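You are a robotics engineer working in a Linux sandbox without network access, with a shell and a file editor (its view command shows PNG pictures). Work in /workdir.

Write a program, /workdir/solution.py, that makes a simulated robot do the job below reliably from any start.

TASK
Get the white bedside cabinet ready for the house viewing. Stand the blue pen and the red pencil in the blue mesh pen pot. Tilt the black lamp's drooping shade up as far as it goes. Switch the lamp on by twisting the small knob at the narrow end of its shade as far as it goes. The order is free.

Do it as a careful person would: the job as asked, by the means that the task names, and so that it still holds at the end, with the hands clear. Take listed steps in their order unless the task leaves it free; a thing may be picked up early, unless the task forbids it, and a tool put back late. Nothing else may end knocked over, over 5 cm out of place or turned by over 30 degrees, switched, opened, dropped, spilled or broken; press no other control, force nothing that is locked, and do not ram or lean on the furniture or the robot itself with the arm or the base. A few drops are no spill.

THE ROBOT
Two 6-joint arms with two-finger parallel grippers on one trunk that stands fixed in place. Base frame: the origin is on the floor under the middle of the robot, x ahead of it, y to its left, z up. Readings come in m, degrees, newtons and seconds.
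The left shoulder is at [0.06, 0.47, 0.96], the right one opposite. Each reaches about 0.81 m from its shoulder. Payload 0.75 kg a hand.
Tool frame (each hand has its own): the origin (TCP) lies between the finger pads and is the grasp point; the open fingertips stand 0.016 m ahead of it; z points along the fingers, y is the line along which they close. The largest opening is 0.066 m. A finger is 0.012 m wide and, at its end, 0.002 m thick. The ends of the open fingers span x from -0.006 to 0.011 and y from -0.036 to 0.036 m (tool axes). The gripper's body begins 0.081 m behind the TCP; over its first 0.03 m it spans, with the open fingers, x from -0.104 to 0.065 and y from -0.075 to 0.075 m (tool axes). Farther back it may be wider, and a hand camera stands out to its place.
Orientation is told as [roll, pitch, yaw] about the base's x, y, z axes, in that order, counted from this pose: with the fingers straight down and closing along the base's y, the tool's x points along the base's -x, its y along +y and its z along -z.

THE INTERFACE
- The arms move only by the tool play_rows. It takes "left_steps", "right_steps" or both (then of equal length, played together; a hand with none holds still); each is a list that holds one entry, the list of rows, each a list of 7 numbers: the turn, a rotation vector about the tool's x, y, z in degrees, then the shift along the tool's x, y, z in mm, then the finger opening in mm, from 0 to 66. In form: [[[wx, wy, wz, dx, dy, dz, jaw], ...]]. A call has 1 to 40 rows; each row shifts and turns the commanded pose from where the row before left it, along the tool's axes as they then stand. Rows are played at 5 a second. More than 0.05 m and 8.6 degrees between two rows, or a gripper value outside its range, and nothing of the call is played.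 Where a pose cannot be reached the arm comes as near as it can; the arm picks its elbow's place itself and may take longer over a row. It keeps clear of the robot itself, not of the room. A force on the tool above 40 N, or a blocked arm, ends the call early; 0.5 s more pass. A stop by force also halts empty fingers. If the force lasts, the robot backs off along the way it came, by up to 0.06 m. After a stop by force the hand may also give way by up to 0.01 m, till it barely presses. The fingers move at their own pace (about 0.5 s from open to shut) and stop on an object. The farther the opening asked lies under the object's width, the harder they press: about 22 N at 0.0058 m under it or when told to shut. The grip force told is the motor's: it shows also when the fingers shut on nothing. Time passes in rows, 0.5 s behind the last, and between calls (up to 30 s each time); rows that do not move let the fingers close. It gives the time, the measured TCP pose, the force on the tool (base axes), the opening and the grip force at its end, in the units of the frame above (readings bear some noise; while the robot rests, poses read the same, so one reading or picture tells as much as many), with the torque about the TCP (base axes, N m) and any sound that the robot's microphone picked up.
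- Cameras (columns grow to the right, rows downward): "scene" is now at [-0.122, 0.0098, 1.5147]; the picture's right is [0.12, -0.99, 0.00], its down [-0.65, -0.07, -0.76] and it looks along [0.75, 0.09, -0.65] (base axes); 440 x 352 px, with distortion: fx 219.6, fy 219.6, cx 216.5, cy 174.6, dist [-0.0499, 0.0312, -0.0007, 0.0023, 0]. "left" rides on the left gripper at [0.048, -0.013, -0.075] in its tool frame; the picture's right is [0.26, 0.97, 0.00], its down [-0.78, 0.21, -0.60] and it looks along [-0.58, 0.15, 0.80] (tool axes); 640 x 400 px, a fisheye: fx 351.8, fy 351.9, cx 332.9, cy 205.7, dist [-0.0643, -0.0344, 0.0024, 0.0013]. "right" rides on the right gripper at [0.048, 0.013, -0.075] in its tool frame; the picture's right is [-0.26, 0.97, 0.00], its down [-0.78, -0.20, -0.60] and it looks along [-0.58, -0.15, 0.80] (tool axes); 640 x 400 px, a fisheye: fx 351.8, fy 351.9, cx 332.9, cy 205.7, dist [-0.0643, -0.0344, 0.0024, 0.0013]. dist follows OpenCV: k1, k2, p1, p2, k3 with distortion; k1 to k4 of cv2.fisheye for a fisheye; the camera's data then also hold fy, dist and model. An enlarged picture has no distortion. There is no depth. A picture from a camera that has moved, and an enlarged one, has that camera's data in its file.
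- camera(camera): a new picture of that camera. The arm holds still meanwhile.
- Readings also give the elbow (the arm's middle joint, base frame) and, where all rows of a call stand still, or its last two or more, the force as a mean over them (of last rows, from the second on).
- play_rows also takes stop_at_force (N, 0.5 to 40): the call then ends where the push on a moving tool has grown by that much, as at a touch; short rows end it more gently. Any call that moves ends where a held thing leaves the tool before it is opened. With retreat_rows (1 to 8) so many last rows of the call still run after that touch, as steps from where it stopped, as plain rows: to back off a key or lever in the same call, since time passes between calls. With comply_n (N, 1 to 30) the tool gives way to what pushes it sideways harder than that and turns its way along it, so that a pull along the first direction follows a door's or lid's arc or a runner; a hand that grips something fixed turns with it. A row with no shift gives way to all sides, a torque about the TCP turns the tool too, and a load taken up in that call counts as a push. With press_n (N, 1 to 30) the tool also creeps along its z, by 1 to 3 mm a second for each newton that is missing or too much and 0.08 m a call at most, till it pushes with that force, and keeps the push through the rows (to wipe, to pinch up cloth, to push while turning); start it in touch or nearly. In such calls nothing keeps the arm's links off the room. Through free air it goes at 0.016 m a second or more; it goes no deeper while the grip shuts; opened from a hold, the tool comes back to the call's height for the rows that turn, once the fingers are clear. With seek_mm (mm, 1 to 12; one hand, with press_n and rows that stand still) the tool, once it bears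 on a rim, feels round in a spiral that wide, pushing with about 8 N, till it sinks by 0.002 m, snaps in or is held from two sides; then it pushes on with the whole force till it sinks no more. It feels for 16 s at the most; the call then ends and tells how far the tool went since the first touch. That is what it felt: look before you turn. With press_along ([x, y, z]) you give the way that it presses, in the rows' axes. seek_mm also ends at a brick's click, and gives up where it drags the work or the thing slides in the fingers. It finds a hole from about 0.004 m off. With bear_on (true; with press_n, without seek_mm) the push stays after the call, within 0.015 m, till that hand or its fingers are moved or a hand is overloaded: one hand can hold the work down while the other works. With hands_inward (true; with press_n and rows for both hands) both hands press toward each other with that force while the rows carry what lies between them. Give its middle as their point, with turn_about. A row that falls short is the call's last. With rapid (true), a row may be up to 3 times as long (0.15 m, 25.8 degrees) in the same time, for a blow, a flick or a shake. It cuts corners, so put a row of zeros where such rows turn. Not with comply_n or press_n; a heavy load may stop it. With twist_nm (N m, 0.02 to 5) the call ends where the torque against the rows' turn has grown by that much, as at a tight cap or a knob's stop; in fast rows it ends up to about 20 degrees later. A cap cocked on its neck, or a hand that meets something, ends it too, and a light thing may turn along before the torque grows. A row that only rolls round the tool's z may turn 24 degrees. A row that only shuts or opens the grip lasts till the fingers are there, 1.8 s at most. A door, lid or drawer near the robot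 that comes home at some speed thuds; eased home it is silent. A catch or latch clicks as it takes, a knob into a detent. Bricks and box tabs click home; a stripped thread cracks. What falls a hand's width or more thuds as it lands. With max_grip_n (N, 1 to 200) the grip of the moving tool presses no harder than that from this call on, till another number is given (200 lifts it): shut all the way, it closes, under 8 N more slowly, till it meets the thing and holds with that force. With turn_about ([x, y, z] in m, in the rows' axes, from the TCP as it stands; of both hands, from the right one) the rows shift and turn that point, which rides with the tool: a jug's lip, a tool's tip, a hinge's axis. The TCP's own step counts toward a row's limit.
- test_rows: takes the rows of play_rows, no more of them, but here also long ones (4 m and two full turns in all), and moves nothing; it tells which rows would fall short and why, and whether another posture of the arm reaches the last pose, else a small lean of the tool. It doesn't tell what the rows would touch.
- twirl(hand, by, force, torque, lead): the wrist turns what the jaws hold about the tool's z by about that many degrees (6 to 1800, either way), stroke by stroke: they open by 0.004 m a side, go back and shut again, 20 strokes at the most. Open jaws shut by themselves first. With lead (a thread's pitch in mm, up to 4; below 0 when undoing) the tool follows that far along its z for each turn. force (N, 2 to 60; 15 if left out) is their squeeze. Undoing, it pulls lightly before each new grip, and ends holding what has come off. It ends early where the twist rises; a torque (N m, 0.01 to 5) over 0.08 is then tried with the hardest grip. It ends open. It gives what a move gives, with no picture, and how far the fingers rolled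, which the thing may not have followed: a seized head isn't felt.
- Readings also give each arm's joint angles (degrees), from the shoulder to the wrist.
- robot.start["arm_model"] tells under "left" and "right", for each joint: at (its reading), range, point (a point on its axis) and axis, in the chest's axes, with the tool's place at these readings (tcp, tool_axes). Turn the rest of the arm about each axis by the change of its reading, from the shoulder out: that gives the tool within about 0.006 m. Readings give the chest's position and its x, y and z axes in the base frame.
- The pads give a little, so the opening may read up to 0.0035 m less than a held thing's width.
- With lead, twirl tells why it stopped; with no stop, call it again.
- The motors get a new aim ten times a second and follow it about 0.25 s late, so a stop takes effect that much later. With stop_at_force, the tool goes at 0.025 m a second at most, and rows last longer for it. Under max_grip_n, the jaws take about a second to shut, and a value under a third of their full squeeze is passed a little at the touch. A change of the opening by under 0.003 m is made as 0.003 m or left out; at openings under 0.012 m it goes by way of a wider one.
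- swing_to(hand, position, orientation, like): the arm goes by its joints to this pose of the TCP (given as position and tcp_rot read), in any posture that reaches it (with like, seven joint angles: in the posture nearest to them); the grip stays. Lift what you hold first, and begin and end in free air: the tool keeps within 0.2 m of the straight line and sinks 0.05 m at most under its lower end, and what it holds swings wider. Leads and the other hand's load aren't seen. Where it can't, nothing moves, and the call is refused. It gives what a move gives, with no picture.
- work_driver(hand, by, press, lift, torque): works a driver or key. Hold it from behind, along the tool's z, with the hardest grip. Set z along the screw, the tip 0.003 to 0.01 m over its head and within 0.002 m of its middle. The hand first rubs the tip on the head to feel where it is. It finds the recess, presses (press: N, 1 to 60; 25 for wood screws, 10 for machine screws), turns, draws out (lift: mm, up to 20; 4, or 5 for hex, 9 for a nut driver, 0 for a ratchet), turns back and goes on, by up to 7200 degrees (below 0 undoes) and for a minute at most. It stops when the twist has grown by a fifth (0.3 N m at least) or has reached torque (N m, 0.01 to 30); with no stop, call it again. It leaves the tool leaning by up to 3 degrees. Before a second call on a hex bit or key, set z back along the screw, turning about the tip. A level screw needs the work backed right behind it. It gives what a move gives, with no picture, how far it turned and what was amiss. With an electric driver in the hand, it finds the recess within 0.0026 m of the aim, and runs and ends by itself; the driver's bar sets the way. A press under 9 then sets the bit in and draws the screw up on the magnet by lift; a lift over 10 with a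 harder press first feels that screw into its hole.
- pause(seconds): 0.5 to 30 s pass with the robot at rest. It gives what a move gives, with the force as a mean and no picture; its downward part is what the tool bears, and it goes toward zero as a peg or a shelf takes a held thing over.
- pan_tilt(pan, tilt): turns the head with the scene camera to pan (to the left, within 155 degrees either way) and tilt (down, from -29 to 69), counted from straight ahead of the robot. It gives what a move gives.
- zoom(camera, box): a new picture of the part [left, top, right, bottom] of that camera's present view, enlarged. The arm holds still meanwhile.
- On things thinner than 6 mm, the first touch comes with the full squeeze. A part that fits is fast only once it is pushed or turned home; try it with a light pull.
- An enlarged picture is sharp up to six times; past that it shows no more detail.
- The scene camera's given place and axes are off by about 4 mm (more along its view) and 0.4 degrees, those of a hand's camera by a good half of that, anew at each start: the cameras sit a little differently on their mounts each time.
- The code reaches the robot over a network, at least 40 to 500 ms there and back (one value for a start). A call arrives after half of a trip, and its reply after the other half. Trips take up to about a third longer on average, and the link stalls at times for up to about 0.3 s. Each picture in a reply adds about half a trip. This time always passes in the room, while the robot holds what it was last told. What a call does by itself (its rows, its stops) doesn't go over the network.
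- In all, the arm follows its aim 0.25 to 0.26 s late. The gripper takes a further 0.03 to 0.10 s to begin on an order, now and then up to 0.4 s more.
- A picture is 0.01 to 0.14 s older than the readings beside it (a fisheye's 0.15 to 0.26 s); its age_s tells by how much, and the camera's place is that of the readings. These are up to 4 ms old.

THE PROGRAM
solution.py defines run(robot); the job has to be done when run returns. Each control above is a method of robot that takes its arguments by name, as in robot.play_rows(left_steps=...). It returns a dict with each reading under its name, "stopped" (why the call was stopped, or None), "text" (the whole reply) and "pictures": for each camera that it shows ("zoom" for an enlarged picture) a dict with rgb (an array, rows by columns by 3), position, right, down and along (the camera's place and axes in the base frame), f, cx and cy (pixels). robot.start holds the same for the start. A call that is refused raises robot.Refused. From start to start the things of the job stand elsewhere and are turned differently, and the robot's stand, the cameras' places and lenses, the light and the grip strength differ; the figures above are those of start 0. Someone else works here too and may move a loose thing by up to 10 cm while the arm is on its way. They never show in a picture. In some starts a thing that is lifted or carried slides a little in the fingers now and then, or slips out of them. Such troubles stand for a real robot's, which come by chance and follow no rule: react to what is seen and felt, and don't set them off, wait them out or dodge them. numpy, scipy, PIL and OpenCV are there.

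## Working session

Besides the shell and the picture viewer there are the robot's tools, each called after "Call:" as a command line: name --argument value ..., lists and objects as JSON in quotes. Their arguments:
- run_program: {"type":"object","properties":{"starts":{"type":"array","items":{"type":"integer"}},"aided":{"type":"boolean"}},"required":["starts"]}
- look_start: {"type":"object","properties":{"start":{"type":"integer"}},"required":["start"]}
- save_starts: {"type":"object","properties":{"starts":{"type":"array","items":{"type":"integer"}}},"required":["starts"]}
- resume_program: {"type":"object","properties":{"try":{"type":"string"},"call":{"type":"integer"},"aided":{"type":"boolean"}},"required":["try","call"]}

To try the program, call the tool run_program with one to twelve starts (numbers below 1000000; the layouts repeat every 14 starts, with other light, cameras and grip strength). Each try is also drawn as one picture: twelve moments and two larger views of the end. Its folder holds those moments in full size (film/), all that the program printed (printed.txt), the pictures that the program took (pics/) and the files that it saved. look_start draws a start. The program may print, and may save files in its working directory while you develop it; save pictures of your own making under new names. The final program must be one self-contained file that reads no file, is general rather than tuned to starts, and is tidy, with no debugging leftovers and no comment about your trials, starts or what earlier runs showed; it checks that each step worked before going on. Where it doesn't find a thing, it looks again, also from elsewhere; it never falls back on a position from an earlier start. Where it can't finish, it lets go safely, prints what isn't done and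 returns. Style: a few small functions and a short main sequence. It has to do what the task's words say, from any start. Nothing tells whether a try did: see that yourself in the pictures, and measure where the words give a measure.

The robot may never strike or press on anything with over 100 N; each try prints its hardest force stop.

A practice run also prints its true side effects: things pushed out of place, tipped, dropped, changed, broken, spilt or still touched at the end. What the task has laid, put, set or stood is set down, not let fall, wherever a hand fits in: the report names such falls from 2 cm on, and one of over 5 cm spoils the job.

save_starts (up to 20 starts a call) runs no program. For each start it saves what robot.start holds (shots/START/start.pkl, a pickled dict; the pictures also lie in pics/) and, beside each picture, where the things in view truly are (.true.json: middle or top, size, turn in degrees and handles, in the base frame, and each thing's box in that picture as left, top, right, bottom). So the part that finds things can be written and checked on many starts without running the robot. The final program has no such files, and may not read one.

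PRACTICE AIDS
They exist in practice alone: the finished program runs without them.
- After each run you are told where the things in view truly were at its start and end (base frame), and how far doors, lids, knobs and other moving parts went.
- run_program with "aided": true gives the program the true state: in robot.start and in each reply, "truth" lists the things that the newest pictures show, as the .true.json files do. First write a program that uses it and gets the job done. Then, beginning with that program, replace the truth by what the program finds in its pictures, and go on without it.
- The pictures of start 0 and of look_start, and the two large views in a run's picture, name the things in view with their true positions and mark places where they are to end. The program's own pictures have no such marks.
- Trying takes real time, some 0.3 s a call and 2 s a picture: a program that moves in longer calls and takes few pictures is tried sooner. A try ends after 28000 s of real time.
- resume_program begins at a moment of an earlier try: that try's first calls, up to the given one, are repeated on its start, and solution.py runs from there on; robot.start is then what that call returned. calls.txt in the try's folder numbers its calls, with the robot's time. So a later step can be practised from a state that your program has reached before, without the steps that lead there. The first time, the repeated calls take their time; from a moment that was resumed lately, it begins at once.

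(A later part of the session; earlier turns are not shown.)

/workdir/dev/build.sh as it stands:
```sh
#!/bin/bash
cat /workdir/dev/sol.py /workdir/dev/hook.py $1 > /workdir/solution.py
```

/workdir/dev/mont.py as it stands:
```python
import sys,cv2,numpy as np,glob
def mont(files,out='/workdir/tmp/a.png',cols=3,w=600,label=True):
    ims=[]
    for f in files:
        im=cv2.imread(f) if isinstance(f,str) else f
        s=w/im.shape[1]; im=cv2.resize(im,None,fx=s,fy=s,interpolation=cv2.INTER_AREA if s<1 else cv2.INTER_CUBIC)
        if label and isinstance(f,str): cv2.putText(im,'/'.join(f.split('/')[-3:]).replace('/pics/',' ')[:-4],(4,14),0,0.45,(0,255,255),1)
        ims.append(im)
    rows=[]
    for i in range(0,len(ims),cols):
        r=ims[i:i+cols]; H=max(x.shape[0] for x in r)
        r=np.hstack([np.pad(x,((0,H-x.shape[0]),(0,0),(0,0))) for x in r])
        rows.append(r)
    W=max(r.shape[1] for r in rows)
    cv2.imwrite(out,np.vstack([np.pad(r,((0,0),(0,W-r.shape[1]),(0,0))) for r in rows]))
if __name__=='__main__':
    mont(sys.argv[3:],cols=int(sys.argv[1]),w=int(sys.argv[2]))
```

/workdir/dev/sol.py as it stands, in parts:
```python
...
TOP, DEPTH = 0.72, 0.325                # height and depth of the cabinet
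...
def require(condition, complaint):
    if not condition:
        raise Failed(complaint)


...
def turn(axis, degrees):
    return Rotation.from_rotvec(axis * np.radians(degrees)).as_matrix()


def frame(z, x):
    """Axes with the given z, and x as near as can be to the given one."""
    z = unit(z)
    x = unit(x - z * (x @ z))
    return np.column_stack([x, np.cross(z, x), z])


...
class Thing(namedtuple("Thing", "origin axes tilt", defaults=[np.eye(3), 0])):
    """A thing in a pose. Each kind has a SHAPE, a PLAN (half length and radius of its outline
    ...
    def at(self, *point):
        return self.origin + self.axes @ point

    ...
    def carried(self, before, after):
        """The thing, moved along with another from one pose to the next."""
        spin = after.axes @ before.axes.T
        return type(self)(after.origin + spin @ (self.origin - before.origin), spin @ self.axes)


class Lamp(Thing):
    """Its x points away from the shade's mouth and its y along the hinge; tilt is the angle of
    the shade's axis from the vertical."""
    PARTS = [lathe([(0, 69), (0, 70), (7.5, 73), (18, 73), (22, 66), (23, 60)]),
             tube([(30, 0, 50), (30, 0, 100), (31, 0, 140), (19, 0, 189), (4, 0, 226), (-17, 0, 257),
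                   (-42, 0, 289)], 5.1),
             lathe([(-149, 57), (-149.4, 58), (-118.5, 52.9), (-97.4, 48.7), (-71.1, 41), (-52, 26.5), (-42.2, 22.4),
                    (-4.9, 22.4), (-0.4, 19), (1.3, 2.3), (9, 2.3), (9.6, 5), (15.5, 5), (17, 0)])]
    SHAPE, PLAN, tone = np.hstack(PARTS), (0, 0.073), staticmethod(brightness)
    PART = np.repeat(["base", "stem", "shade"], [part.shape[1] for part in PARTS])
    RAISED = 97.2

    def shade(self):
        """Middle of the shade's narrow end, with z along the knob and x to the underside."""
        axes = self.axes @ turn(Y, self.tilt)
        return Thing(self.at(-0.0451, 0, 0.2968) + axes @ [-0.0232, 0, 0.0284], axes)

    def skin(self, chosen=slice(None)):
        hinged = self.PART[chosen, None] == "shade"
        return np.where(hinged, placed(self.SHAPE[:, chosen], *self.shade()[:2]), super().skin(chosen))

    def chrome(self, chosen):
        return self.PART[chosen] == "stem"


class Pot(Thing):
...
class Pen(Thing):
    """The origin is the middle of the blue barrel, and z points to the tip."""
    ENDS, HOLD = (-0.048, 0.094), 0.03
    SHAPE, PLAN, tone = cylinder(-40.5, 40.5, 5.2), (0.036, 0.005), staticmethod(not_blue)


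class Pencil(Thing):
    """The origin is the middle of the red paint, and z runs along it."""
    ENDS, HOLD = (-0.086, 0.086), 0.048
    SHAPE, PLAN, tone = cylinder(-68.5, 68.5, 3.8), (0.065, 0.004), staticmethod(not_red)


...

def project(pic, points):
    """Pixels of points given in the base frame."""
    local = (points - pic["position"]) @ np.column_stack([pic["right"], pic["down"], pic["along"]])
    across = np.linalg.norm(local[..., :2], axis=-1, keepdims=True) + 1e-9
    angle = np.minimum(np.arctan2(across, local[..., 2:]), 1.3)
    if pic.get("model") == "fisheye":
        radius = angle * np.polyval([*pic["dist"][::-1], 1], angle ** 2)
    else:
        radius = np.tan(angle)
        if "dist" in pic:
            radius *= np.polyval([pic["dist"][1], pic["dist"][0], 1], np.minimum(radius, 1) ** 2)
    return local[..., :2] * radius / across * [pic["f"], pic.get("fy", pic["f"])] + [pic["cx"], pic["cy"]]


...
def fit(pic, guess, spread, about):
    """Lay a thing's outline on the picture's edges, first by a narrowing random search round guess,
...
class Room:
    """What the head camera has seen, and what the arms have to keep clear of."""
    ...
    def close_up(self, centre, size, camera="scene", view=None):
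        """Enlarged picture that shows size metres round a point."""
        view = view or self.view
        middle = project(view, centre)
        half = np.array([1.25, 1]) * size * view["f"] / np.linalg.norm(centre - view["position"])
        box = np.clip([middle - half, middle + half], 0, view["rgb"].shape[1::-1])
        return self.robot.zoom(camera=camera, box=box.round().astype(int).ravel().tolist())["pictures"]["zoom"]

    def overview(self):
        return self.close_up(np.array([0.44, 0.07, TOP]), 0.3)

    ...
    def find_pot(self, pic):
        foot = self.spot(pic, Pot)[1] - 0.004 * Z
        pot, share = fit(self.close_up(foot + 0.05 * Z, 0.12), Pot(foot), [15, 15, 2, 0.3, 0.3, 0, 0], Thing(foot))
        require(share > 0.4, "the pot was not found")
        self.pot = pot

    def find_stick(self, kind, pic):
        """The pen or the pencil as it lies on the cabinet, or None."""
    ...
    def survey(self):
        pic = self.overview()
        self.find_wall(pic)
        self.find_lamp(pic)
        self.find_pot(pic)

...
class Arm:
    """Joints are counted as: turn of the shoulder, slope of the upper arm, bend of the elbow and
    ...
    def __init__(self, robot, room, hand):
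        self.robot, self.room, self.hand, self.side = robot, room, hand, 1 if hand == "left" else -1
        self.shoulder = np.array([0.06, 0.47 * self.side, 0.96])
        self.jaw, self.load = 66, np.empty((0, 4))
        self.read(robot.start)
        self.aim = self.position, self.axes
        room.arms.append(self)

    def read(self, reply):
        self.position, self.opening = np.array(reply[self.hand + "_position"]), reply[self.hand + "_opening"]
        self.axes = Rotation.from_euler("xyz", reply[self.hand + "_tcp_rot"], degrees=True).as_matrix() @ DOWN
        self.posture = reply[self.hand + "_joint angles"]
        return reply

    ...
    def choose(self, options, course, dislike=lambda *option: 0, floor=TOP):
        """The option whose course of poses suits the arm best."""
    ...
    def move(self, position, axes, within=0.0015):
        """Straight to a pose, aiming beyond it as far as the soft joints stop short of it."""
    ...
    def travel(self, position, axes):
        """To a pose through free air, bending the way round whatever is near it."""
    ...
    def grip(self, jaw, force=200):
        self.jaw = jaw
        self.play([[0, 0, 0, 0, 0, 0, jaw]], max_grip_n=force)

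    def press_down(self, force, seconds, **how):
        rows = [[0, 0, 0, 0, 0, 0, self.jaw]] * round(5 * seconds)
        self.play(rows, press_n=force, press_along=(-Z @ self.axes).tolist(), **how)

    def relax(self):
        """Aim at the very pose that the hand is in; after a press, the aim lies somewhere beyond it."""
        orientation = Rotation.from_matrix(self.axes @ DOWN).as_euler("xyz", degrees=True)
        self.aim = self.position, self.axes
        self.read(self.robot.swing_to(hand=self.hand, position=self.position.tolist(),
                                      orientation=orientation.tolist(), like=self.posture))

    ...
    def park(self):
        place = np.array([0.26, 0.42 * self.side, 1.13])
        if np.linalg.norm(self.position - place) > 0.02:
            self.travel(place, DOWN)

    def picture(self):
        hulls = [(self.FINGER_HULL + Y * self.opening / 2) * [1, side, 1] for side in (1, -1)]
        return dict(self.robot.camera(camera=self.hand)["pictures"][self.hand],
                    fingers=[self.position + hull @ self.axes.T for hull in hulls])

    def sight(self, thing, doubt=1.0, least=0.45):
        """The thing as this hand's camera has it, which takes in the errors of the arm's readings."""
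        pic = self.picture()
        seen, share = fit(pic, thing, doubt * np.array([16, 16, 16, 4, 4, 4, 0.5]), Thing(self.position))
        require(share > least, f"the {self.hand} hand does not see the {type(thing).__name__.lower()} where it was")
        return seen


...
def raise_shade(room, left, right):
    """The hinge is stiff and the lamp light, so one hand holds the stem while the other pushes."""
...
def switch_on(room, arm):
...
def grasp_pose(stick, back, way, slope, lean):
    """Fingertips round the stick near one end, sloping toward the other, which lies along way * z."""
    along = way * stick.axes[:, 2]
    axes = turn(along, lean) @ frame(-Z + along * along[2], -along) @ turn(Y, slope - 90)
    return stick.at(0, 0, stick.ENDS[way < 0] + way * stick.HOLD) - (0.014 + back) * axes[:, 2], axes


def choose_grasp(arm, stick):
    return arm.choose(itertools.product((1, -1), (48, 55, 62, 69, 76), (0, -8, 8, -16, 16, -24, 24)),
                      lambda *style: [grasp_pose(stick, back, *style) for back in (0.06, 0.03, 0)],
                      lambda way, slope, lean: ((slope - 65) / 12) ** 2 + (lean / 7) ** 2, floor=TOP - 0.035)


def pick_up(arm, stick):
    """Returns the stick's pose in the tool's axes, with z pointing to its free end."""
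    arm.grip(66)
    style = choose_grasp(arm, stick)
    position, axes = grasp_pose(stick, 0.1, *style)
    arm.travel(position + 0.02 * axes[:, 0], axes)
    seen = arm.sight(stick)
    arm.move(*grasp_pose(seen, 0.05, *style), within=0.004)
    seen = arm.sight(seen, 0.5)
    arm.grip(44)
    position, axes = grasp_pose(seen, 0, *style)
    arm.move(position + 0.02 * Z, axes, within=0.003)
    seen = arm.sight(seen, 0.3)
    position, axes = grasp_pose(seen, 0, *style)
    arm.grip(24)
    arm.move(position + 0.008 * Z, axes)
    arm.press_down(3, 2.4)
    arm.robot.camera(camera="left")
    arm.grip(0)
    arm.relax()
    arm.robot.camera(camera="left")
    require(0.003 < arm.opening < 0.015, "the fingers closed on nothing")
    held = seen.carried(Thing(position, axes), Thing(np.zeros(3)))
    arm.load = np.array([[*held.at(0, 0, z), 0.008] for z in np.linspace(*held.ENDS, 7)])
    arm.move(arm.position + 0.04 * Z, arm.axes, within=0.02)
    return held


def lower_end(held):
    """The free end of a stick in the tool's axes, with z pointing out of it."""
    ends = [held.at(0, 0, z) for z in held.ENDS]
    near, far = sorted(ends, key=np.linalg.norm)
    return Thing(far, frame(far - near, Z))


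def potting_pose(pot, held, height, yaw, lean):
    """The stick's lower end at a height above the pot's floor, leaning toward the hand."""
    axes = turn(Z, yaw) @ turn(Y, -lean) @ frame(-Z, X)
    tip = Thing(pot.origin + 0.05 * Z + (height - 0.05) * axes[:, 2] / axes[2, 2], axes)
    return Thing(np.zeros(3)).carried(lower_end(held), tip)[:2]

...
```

View /workdir/tmp/a.png

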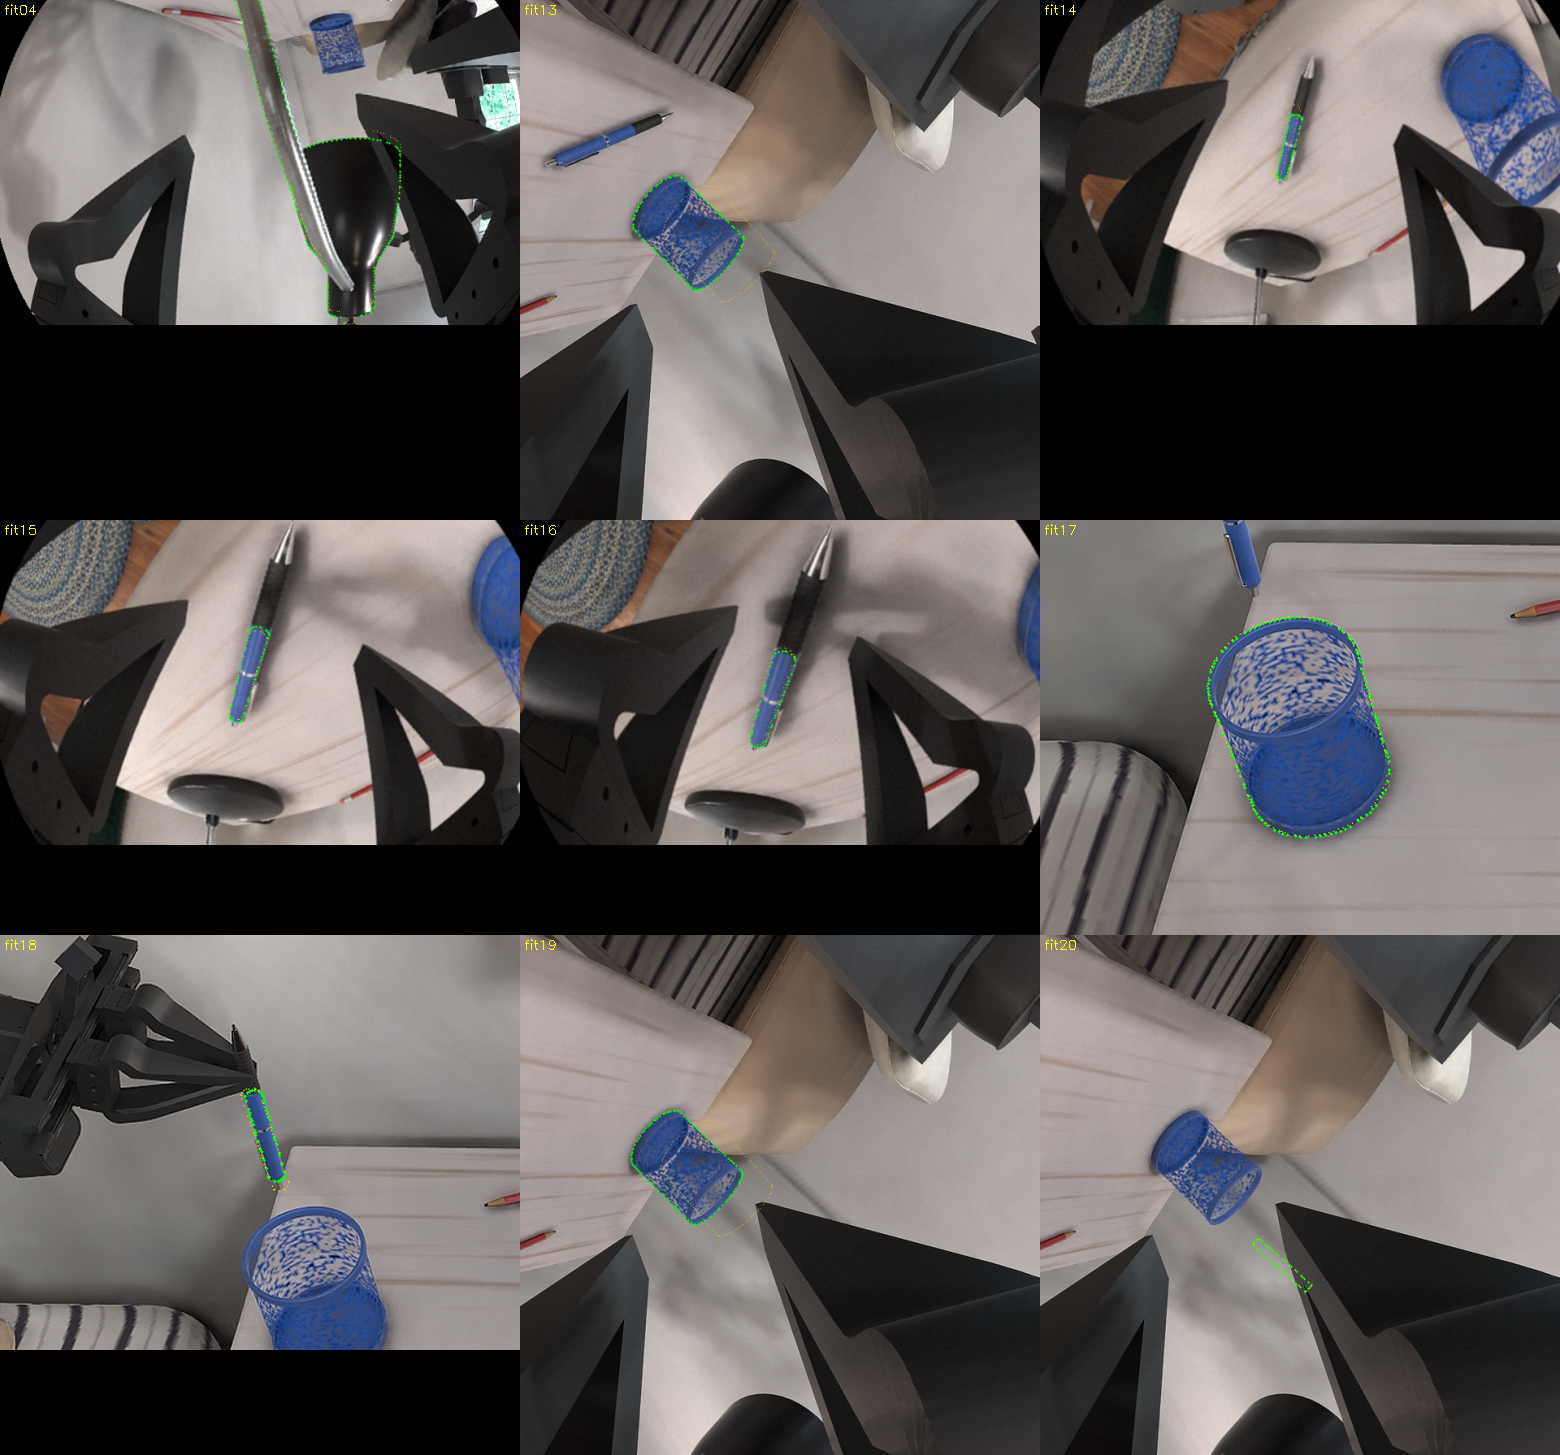

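```bash
cd /workdir/runs/015_start5; cut -c1-190 printed.txt | sed -n '176,262p' | grep -v "T lamp\|T desk"; python3 ../../dev/mont.py 3 520 pics/162_left.png pics/165_left.png pics/098_zoom.png pics/123_zoom.png pics/136_zoom.png pics/138_zoom.png
```

```text
183.8 r switch_on:580 [ 0.4586 -0.0864  1.0206] lag [ 2.6 -1.   9.8] [ 0.7 -1.  -0.5] F [-4.0, -2.4, 2.3] o 0.0105 q [24, 31, 94, 104, 75, -144]   M [0.11, 0.09, 0.28]
185.3 r grip:466<switch_on:581 [ 0.4594 -0.0866  1.0201] lag [ 1.8 -0.8 10.3] [ 0.8 -0.8 -0.3] F [-6.2, -2.5, 1.3] o 0.0235 q [24, 31, 94, 104, 75, -144]   M [0.31, 0.0, 0.28]
187.7 r move:439<back_off:480 [ 0.4653 -0.1445  0.9968] lag [-2.4 -1.9 20.7] [ 1.2 -2.1  0.2] F [16.6, 7.4, -7.3] o 0.0235 q [17, 31, 99, 100, 80, -146]   M [-0.2, 0.03, -0.36]
189.2 r move:439<back_off:480 [ 0.4623 -0.1464  1.0156] lag [-1.8 -2.  22.6] [ 1.4 -2.3  0. ] F [11.7, 4.3, -7.2] o 0.0235 q [17, 29, 99, 100, 81, -146]   M [-0.32, -0.01, -0.29]
197.0 r travel:461<park:485 [ 0.2623 -0.4195  1.1213] lag [-2.3 -0.5  8.7] [ 0.3 -1.5 -0.2] F [2.4, -1.4, -9.0] o 0.0235 q [14, -26, 104, 0, 104, 14]  
198.3 r move:439<travel:462 [ 0.2619 -0.4195  1.1223] lag [-1.9 -0.5  7.7] [ 0.4 -1.4 -0.2] F [2.8, -0.8, -7.4] o 0.0235 q [14, -26, 104, 0, 104, 14]  
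199.5 r move:439<travel:462 [ 0.2601 -0.4198  1.1291] lag [-2.  -0.7  8.6] [ 0.6 -1.8 -0.1] F [2.4, 0.3, -8.8] o 0.0235 q [14, -27, 102, 0, 105, 14]  
  FIT 10 Lamp share 0.96 at [ 0.4746 -0.0961  0.7104] moved mm [ 1.   0.6 -1.8] rot [0.1 0.1 0.2] tilt 32.8 cap moved [ 1.5  0.6 -1. ]
  FIT 11 Pot share 0.93 at [0.4051 0.2629 0.7198] moved mm [-0.9 -1.1 -0.2] rot [-0.2 -0.   0. ] z [-0.     0.004  1.   ]
STICKS
  FIT 12 Pen share 0.82 at [0.3479 0.0983 0.7238] moved mm [-0.1  0.3 -0.2] rot [ 0.   0.  -0.1] z [-0.498  0.867  0.   ]
  CHOOSE (0.24, -0.22, 0.98, 30) cost 0.0 gaps [0.08] joints [[28, -12, 134, 68, 48, -67]]
211.0 r travel:461<side_view:649 [ 0.2392 -0.2224  0.9803] lag [ 0.8  2.4 -0.3] [ 0.3  0.1 -0.4] F [2.6, -1.3, 5.6] o 0.0235 q [27, -23, 145, 67, 48, -67]  
212.3 r move:439<travel:462 [ 0.2392 -0.2216  0.9787] lag [0.8 1.6 1.3] [ 0.4  0.2 -0.1] F [3.6, -1.7, 5.9] o 0.0235 q [28, -23, 146, 68, 48, -66]  
  FIT 13 Pot share 0.87 at [0.4234 0.2536 0.6861] moved mm [ 18.3  -9.2 -33.8] rot [-3.6 -2.6 -0.3] z [-0.045  0.068  0.997]
215.9 l grip:466<pick_up:602 [0.2592 0.4213 1.1301] lag [ 0.8 -1.3 -0.1] [ 0.7  0.1 -0.1] F [-0.8, 2.2, -3.6] o 0.066 q [13, -28, 103, 1, 104, 13]  
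  CHOOSE (-1, 76, 0) cost 1.7 gaps [0.04  0.032 0.018] joints [[-49, 30, 111, -6, 25, 16], [-49, 36, 110, -7, 21, 17], [-50, 41, 108, -9, 17, 18]]
221.4 l travel:461<pick_up:605 [0.2925 0.1979 0.8319] lag [ 0.1 -3.4 -2.3] [-0.  -0.1 -0.3] F [-7.6, 10.0, 3.4] o 0.066 q [48, 9, 128, 6, 29, -17]  
222.6 l move:439<travel:462 [0.2931 0.1971 0.8315] lag [-0.5 -2.6 -1.9] [ 0.1 -0.1 -0.2] F [-7.3, 8.5, 3.7] o 0.066 q [48, 10, 128, 6, 29, -17]  
  FIT 14 Pen share 0.92 at [0.3658 0.0805 0.7064] moved mm [ 17.9 -17.8 -17.4] rot [-0.7 -0.8  1.5] z [-0.521  0.854 -0.017]
226.5 l move:439<pick_up:607 [0.3236 0.1518 0.7698] lag [ 0.3 -2.5 -2.7] [-0.4 -0.3  0.2] F [-7.6, 9.9, 6.8] o 0.066 q [49, 26, 117, 6, 22, -15]  
  FIT 15 Pen share 0.91 at [0.3602 0.0892 0.7152] moved mm [-5.6  8.7  8.8] rot [0.3 0.3 0.5] z [-0.528  0.849 -0.01 ]
228.9 l grip:466<pick_up:609 [0.3256 0.1498 0.7699] lag [-1.7 -0.5 -2.8] [-0.   0.2  0.1] F [-3.2, 6.0, 5.9] o 0.0439 q [49, 26, 117, 6, 22, -15]  
230.3 l move:439<pick_up:611 [0.3244 0.1485 0.7522] lag [ 0.2 -1.9 -4.1] [ 0.   0.2 -0. ] F [-7.4, 9.7, 6.5] o 0.0439 q [50, 29, 117, 6, 20, -14]  
231.6 l move:439<pick_up:611 [0.3239 0.146  0.7478] lag [ 0.9 -1.3 -3.8] [ 0.2 -0.1  0. ] F [-9.3, 9.9, 6.2] o 0.0439 q [50, 30, 116, 8, 20, -16]  
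  FIT 16 Pen share 0.90 at [0.3607 0.0901 0.7176] moved mm [0.5 0.8 2.4] rot [0.5 0.3 0.4] z [-0.534  0.846  0.001]
234.1 l grip:466<pick_up:614 [0.3244 0.1451 0.747 ] lag [ 0.4 -0.4 -3. ] [ 0.2 -0.1  0. ] F [-8.9, 9.9, 5.3] o 0.0241 q [50, 30, 116, 8, 20, -16]  
235.4 l move:439<pick_up:615 [0.3242 0.1478 0.7425] lag [ 0.6 -0.8 -3.3] [ 0.  -0.2  0.1] F [-6.9, 8.6, 5.9] o 0.0241 q [50, 31, 116, 6, 20, -14]  
236.6 l move:439<pick_up:615 [0.3242 0.1478 0.7404] lag [ 1.1 -1.5 -4.5] [ 0.  -0.5  0.2] F [-11.9, 14.4, 13.0] o 0.0241 q [50, 31, 116, 6, 20, -14]  
237.8 l move:439<pick_up:615 [0.3246 0.1476 0.7404] lag [ 1.3 -2.1 -5.8] [-0.  -0.5  0.1] F [-7.4, 10.3, 17.3] o 0.0245 q [50, 31, 116, 6, 20, -13]  
241.2 l press_down:470<pick_up:616 [0.3257 0.1464 0.7406] lag [ 0.2 -0.9 -6. ] [ 0.2 -0.2  0.1] F [-5.5, 8.7, 10.9] o 0.0241 q [50, 31, 116, 6, 19, -13]  
243.2 l grip:466<pick_up:618 [0.3258 0.1459 0.7404] lag [-0.1  0.5  0.2] [-0.2  0.5  0.1] F [-7.0, 8.5, 8.5] o 0.0085 q [50, 31, 116, 4, 19, -12]  
     T pen [0.342, 0.121, 0.725] None 118.0 7
244.4 l relax:476<pick_up:619 [0.3262 0.1455 0.7404] lag [-0.4  0.4  0. ] [ 0.1  0.1 -0. ] F [-0.1, 0.5, 6.9] o 0.0085 q [50, 31, 116, 4, 19, -12]  
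247.2 l move:439<pick_up:624 [0.322  0.1507 0.7622] lag [ 4.2 -5.2 18.2] [-1.7 -1.5  0.1] F [7.6, -7.9, -11.4] o 0.0085 q [50, 28, 116, 3, 25, -11]  
     T pen [0.338, 0.127, 0.747] None 119.0 6
  CHOOSE (-90, 0) cost 4.9 gaps [0.065 0.037 0.014] joints [[0, 23, 108, -79, 81, -50], [0, 29, 110, -81, 80, -42], [0, 49, 109, -84, 77, -23]]
255.2 l travel:461<put_in_pot:678 [0.4065 0.2757 0.9814] lag [-1.4  0.7 13.8] [-0.8 -1.8  0.2] F [14.8, -1.0, -6.3] o 0.0085 q [0, 14, 119, 79, 80, 50]  
     T pen [0.4, 0.261, 0.949] None -84.0 86
256.4 l move:439<travel:462 [0.4062 0.2759 0.9816] lag [-1.1  0.5 13.6] [-0.7 -1.9  0.1] F [14.9, -1.7, -5.1] o 0.0085 q [0, 14, 119, 79, 80, 50]  
     T pen [0.399, 0.261, 0.949] None -83.0 86
257.8 l move:439<travel:462 [0.4054 0.2769 0.9945] lag [-1.4  0.1 14.4] [-0.7 -2.   0.2] F [12.9, -1.3, -5.7] o 0.0085 q [0, 12, 119, 79, 81, 50]  
     T pen [0.4, 0.262, 0.962] None -114.0 87
  FIT 17 Pot share 0.94 at [0.4052 0.263  0.7197] moved mm [-0.8 -1.  -0.3] rot [-0.2 -0.   0. ] z [-0.     0.004  1.   ]
     T pen [0.399, 0.262, 0.962] None -114.0 87
  FIT 18 Pen share 0.93 at [0.4284 0.2739 0.9053] moved mm [ 23.2  10.6 -21.9] rot [ 4.  -5.1  1.1] z [-0.086 -0.071  0.994]
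     T pen [0.399, 0.262, 0.962] None -115.0 87
  FIT 19 Pot share 0.88 at [0.4226 0.2526 0.6865] moved mm [ 17.5 -10.4 -33.1] rot [-3.7 -2.6 -0.3] z [-0.045  0.069  0.997]
  FIT 20 Pen share 0.00 at [0.4284 0.2739 0.9053] moved mm [0. 0. 0.] rot [0. 0. 0.] z [-0.086 -0.071  0.994]
  FAILED: the right hand does not see it in the left
Traceback (most recent call last):
  File "solution.py", line 755, in run
    put_in_pot(room,left,right,held)
    ~~~~~~~~~~^^^^^^^^^^^^^^^^^^^^^^
  File "solution.py", line 679, in put_in_pot
    held = locate_held(room, left, right, held, 1)
  File "solution.py", line 669, in locate_held
    require(share > 0.3, "the right hand does not see it in the left")
    ~~~~~~~^^^^^^^^^^^^^^^^^^^^^^^^^^^^^^^^^^^^^^^^^^^^^^^^^^^^^^^^^^^
  File "solution.py", line 738, in require
    _req(c,why)
    ~~~~^^^^^^^
  File "solution.py", line 29, in require
    raise Failed(complaint)
<run_path>.Failed: the right hand does not see it in the left
```

View /workdir/tmp/a.png

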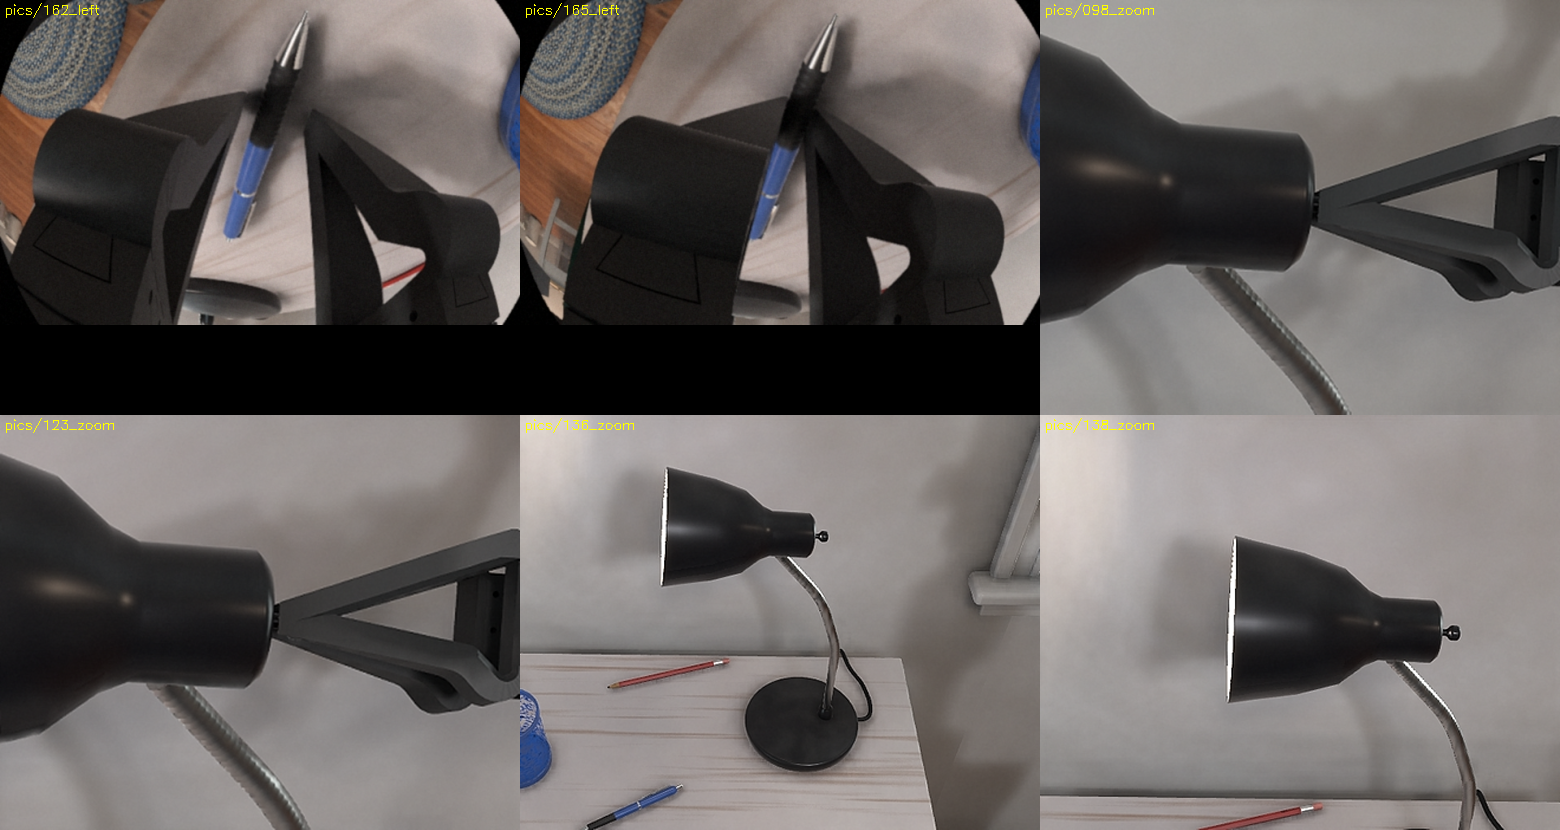

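```bash
cd /workdir/runs/015_start5; grep -n "T lamp shade" printed.txt | tail -4; sed -n '176,190p' printed.txt | cut -c1-150; cd /workdir/dev; python3 - <<'EOF'
s=open('sol.py').read()
s=s.replace('''def project(pic, points):
    """Pixels of points given in the base frame."""
    local = (points - pic["position"]) @ np.column_stack([pic["right"], pic["down"], pic["along"]])
''','''def lens(pic):
    return Thing(pic["position"], np.column_stack([pic["right"], pic["down"], pic["along"]]))


def project(pic, points):
    """Pixels of points given in the base frame."""
    local = (points - pic["position"]) @ lens(pic).axes
''')
s=s.replace('''class Lamp(Thing):
''','''BASE = Thing(np.zeros(3))


class Lamp(Thing):
''')
s=s.replace('''        self.aim = self.position, self.axes
        room.arms.append(self)
''','''        self.aim = self.position, self.axes
        self.camera = lens(robot.start["pictures"][hand]).carried(Thing(*self.aim), BASE)
        room.arms.append(self)
''')
s=s.replace('''    def picture(self):
''','''    def look_at(self, target, places):
        """Bring the camera to one of the places, with the target upright between the open fingers."""
        def pose(place, roll):
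            eye = Thing(np.array(place), frame(target - place, np.cross(target - place, Z)) @ turn(Z, roll))
            return BASE.carried(self.camera, eye)[:2]

        self.grip(66)
        self.travel(*pose(*self.choose(itertools.product(places, (0, 180)), lambda *style: [pose(*style)])))

    def picture(self):
''')
a=s.index('def pick_up(arm, stick):')
s=s[:a]+'''def pick_up(arm, stick):
    """Returns the stick's pose in the tool's axes."""
    arm.grip(66)
    style = choose_grasp(arm, stick)
    position, axes = grasp_pose(stick, 0.1, *style)
    arm.travel(position + 0.02 * axes[:, 0], axes)
    seen = arm.sight(stick)
    arm.move(*grasp_pose(seen, 0.06, *style), within=0.004)
    seen = arm.sight(seen, 0.5)
    arm.grip(44)
    position, axes = grasp_pose(seen, 0, *style)
    arm.move(position + 0.028 * Z, axes, within=0.003)
    seen = arm.sight(seen, 0.4)
    position, axes = grasp_pose(seen, 0, *style)
    arm.grip(24)
    arm.move(position + 0.018 * Z, axes, within=0.002)
    arm.press_down(3, 3)
    print("   TOUCH", type(stick).__name__, style, ((arm.position - position) * 1000).round(1))
    arm.robot.camera(camera="left")
    arm.grip(0)
    arm.relax()
    require(0.003 < arm.opening < 0.015, "the fingers closed on nothing")
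    held = seen.carried(Thing(position, axes), BASE)
    arm.load = np.array([[*held.at(0, 0, z), 0.008] for z in np.linspace(*held.ENDS, 7)])
    arm.move(arm.position + 0.04 * Z, arm.axes, within=0.02)
    return held


def lower_end(held):
    """The free end of a stick in the tool's axes, with z pointing out of it."""
    near, far = sorted((held.at(0, 0, z) for z in held.ENDS), key=np.linalg.norm)
    return Thing(far, frame(far - near, Z))


def potting_pose(pot, held, height, yaw):
    """The stick's lower end at a height over the pot's floor. Each stick has its own side of the pot,
    and leans away from the hand as it goes in."""
    axes = turn(Z, yaw) @ turn(Y, np.interp(height, [0, Pot.HEIGHT], [15, 5])) @ frame(-Z, X)
    middle = pot.origin + 0.05 * Z + held.SIDE * axes[:, 1]
    return BASE.carried(lower_end(held), Thing(middle + (height - 0.05) * axes[:, 2] / axes[2, 2], axes))[:2]


def side_view(room, arm):
    """A picture of the pot from a hand, with the camera's place corrected by the pot."""
    plain = arm.picture()
    pic = dict(room.close_up(room.pot.origin + 0.12 * Z, 0.19, arm.hand, plain), fingers=plain["fingers"])
    seen, share = fit(pic, room.pot, [16, 16, 16, 4, 4, 4, 0], Thing(arm.position))
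    require(share > 0.4, f"the {arm.hand} hand does not see the pot")
    eye = lens(pic).carried(seen, room.pot)
    return dict(pic, position=eye.origin, **dict(zip(("right", "down", "along"), eye.axes.T)))


def locate_held(room, left, right, held, doubt):
    """Where the stick really is, from two sides; again in the tool's axes."""
    hand = Thing(left.position, left.axes)
    stick = held.carried(BASE, hand)
    room.find_pot(room.overview())
    front, side = room.close_up(stick.origin, 0.14), side_view(room, right)
    for pic, spread in ((front, [18, 18, 0, 0, 0, 12, 0]), (side, [12, 12, 0, 0, 0, 8, 0]), (front, [6, 6, 0, 0, 0, 3, 0])):
        about = Thing(stick.origin, frame(stick.origin - pic["position"], Z))
        stick, share = fit(pic, stick, doubt * np.array(spread), about)
        require(share > 0.3, "it is not seen in the hand")
    print("   STICK", stick.at(0, 0, np.mean(stick.ENDS)), stick.axes[:, 2])
    return stick.carried(hand, BASE)


def put_in_pot(room, left, right, held):
    yaw, = left.choose(itertools.product(range(-150, 1, 15)),
                       lambda yaw: [potting_pose(room.pot, held, height, yaw) for height in (0.16, 0.12, 0)],
                       lambda yaw: ((yaw + 90) / 40) ** 2, floor=TOP - 0.04)
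    left.travel(*potting_pose(room.pot, held, 0.15, yaw))
    held = locate_held(room, left, right, held, 1)
    left.move(*potting_pose(room.pot, held, 0.115, yaw), within=0.004)
    held = locate_held(room, left, right, held, 0.4)
    left.move(*potting_pose(room.pot, held, 0.105, yaw), within=0.004)
    left.move(*potting_pose(room.pot, held, 0.02, yaw), within=0.004)
    left.press_down(2, 2.4)
    print("   FLOOR", ((left.position - potting_pose(room.pot, held, 0, yaw)[0]) * 1000).round(1))
    room.close_up(room.pot.origin + 0.08 * Z, 0.12)
    left.relax()
    left.grip(30)
    left.load = np.empty((0, 4))
    left.move(left.position + 0.04 * Z - 0.05 * left.axes[:, 2], left.axes, within=0.02)
'''
s=s.replace("ENDS, HOLD = (-0.048, 0.094), 0.03","ENDS, HOLD, SIDE = (-0.048, 0.094), 0.03, 0.01").replace("ENDS, HOLD = (-0.086, 0.086), 0.048","ENDS, HOLD, SIDE = (-0.086, 0.086), 0.048, -0.014")
open('sol.py','w').write(s)
EOF
cat > e5.py <<'EOF'
def run(robot):
    room=Room(robot); left,right=Arm(robot,room,'left'),Arm(robot,room,'right')
    left.park(); right.park(); room.survey(); print('wall',room.wall)
    raise_shade(room,left,right)
    right.park()
    room.survey()
    print('STICKS')
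    for kind in (Pen,Pencil):
        stick=room.find_stick(kind,room.overview())
        right.look_at(room.pot.origin+0.12*Z, itertools.product((0.24,0.28),(-0.24,-0.18),(0.92,0.97)))
        held=pick_up(left,stick)
        put_in_pot(room,left,right,held)
        left.park()
        room.find_pot(room.overview()); side_view(room,right)
    right.park()
    left.look_at(room.lamp.shade().at(0,0,-.12), itertools.product((0.26,0.3,.34),(0.32,0.38),(1.05,1.12))); left.picture()
    switch_on(room,right)
    right.park(); left.picture(); left.park()
    room.survey()
EOF
./build.sh e5.py
```

```text
166:     T lamp shade [0.466, 0.003, 1.047] 34.8 None None
170:     T lamp shade [0.467, 0.003, 1.047] 34.9 None None
174:     T lamp shade [0.468, 0.004, 1.047] 34.9 None None
180:     T lamp shade [0.464, 0.003, 1.046] 34.1 None None
     T desk lamp [0.472, -0.092, 0.872] None -86.0 1
183.8 r switch_on:580 [ 0.4586 -0.0864  1.0206] lag [ 2.6 -1.   9.8] [ 0.7 -1.  -0.5] F [-4.0, -2.4, 2.3] o 0.0105 q [24, 31, 94, 104, 75, -144]   M [
     T desk lamp [0.473, -0.092, 0.872] None -86.0 1
185.3 r grip:466<switch_on:581 [ 0.4594 -0.0866  1.0201] lag [ 1.8 -0.8 10.3] [ 0.8 -0.8 -0.3] F [-6.2, -2.5, 1.3] o 0.0235 q [24, 31, 94, 104, 75, -1
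     T lamp shade [0.464, 0.003, 1.046] 34.1 None None
     T lamp switch [0.47, -0.089, 1.036] 90.0 None None
     T desk lamp [0.47, -0.092, 0.871] None -86.0 0
187.7 r move:439<back_off:480 [ 0.4653 -0.1445  0.9968] lag [-2.4 -1.9 20.7] [ 1.2 -2.1  0.2] F [16.6, 7.4, -7.3] o 0.0235 q [17, 31, 99, 100, 80, -14
189.2 r move:439<back_off:480 [ 0.4623 -0.1464  1.0156] lag [-1.8 -2.  22.6] [ 1.4 -2.3  0. ] F [11.7, 4.3, -7.2] o 0.0235 q [17, 29, 99, 100, 81, -14
197.0 r travel:461<park:485 [ 0.2623 -0.4195  1.1213] lag [-2.3 -0.5  8.7] [ 0.3 -1.5 -0.2] F [2.4, -1.4, -9.0] o 0.0235 q [14, -26, 104, 0, 104, 14] 
198.3 r move:439<travel:462 [ 0.2619 -0.4195  1.1223] lag [-1.9 -0.5  7.7] [ 0.4 -1.4 -0.2] F [2.8, -0.8, -7.4] o 0.0235 q [14, -26, 104, 0, 104, 14] 
199.5 r move:439<travel:462 [ 0.2601 -0.4198  1.1291] lag [-2.  -0.7  8.6] [ 0.6 -1.8 -0.1] F [2.4, 0.3, -8.8] o 0.0235 q [14, -27, 102, 0, 105, 14]  
  FIT 10 Lamp share 0.96 at [ 0.4746 -0.0961  0.7104] moved mm [ 1.   0.6 -1.8] rot [0.1 0.1 0.2] tilt 32.8 cap moved [ 1.5  0.6 -1. ]
  FIT 11 Pot share 0.93 at [0.4051 0.2629 0.7198] moved mm [-0.9 -1.1 -0.2] rot [-0.2 -0.   0. ] z [-0.     0.004  1.   ]
STICKS
```

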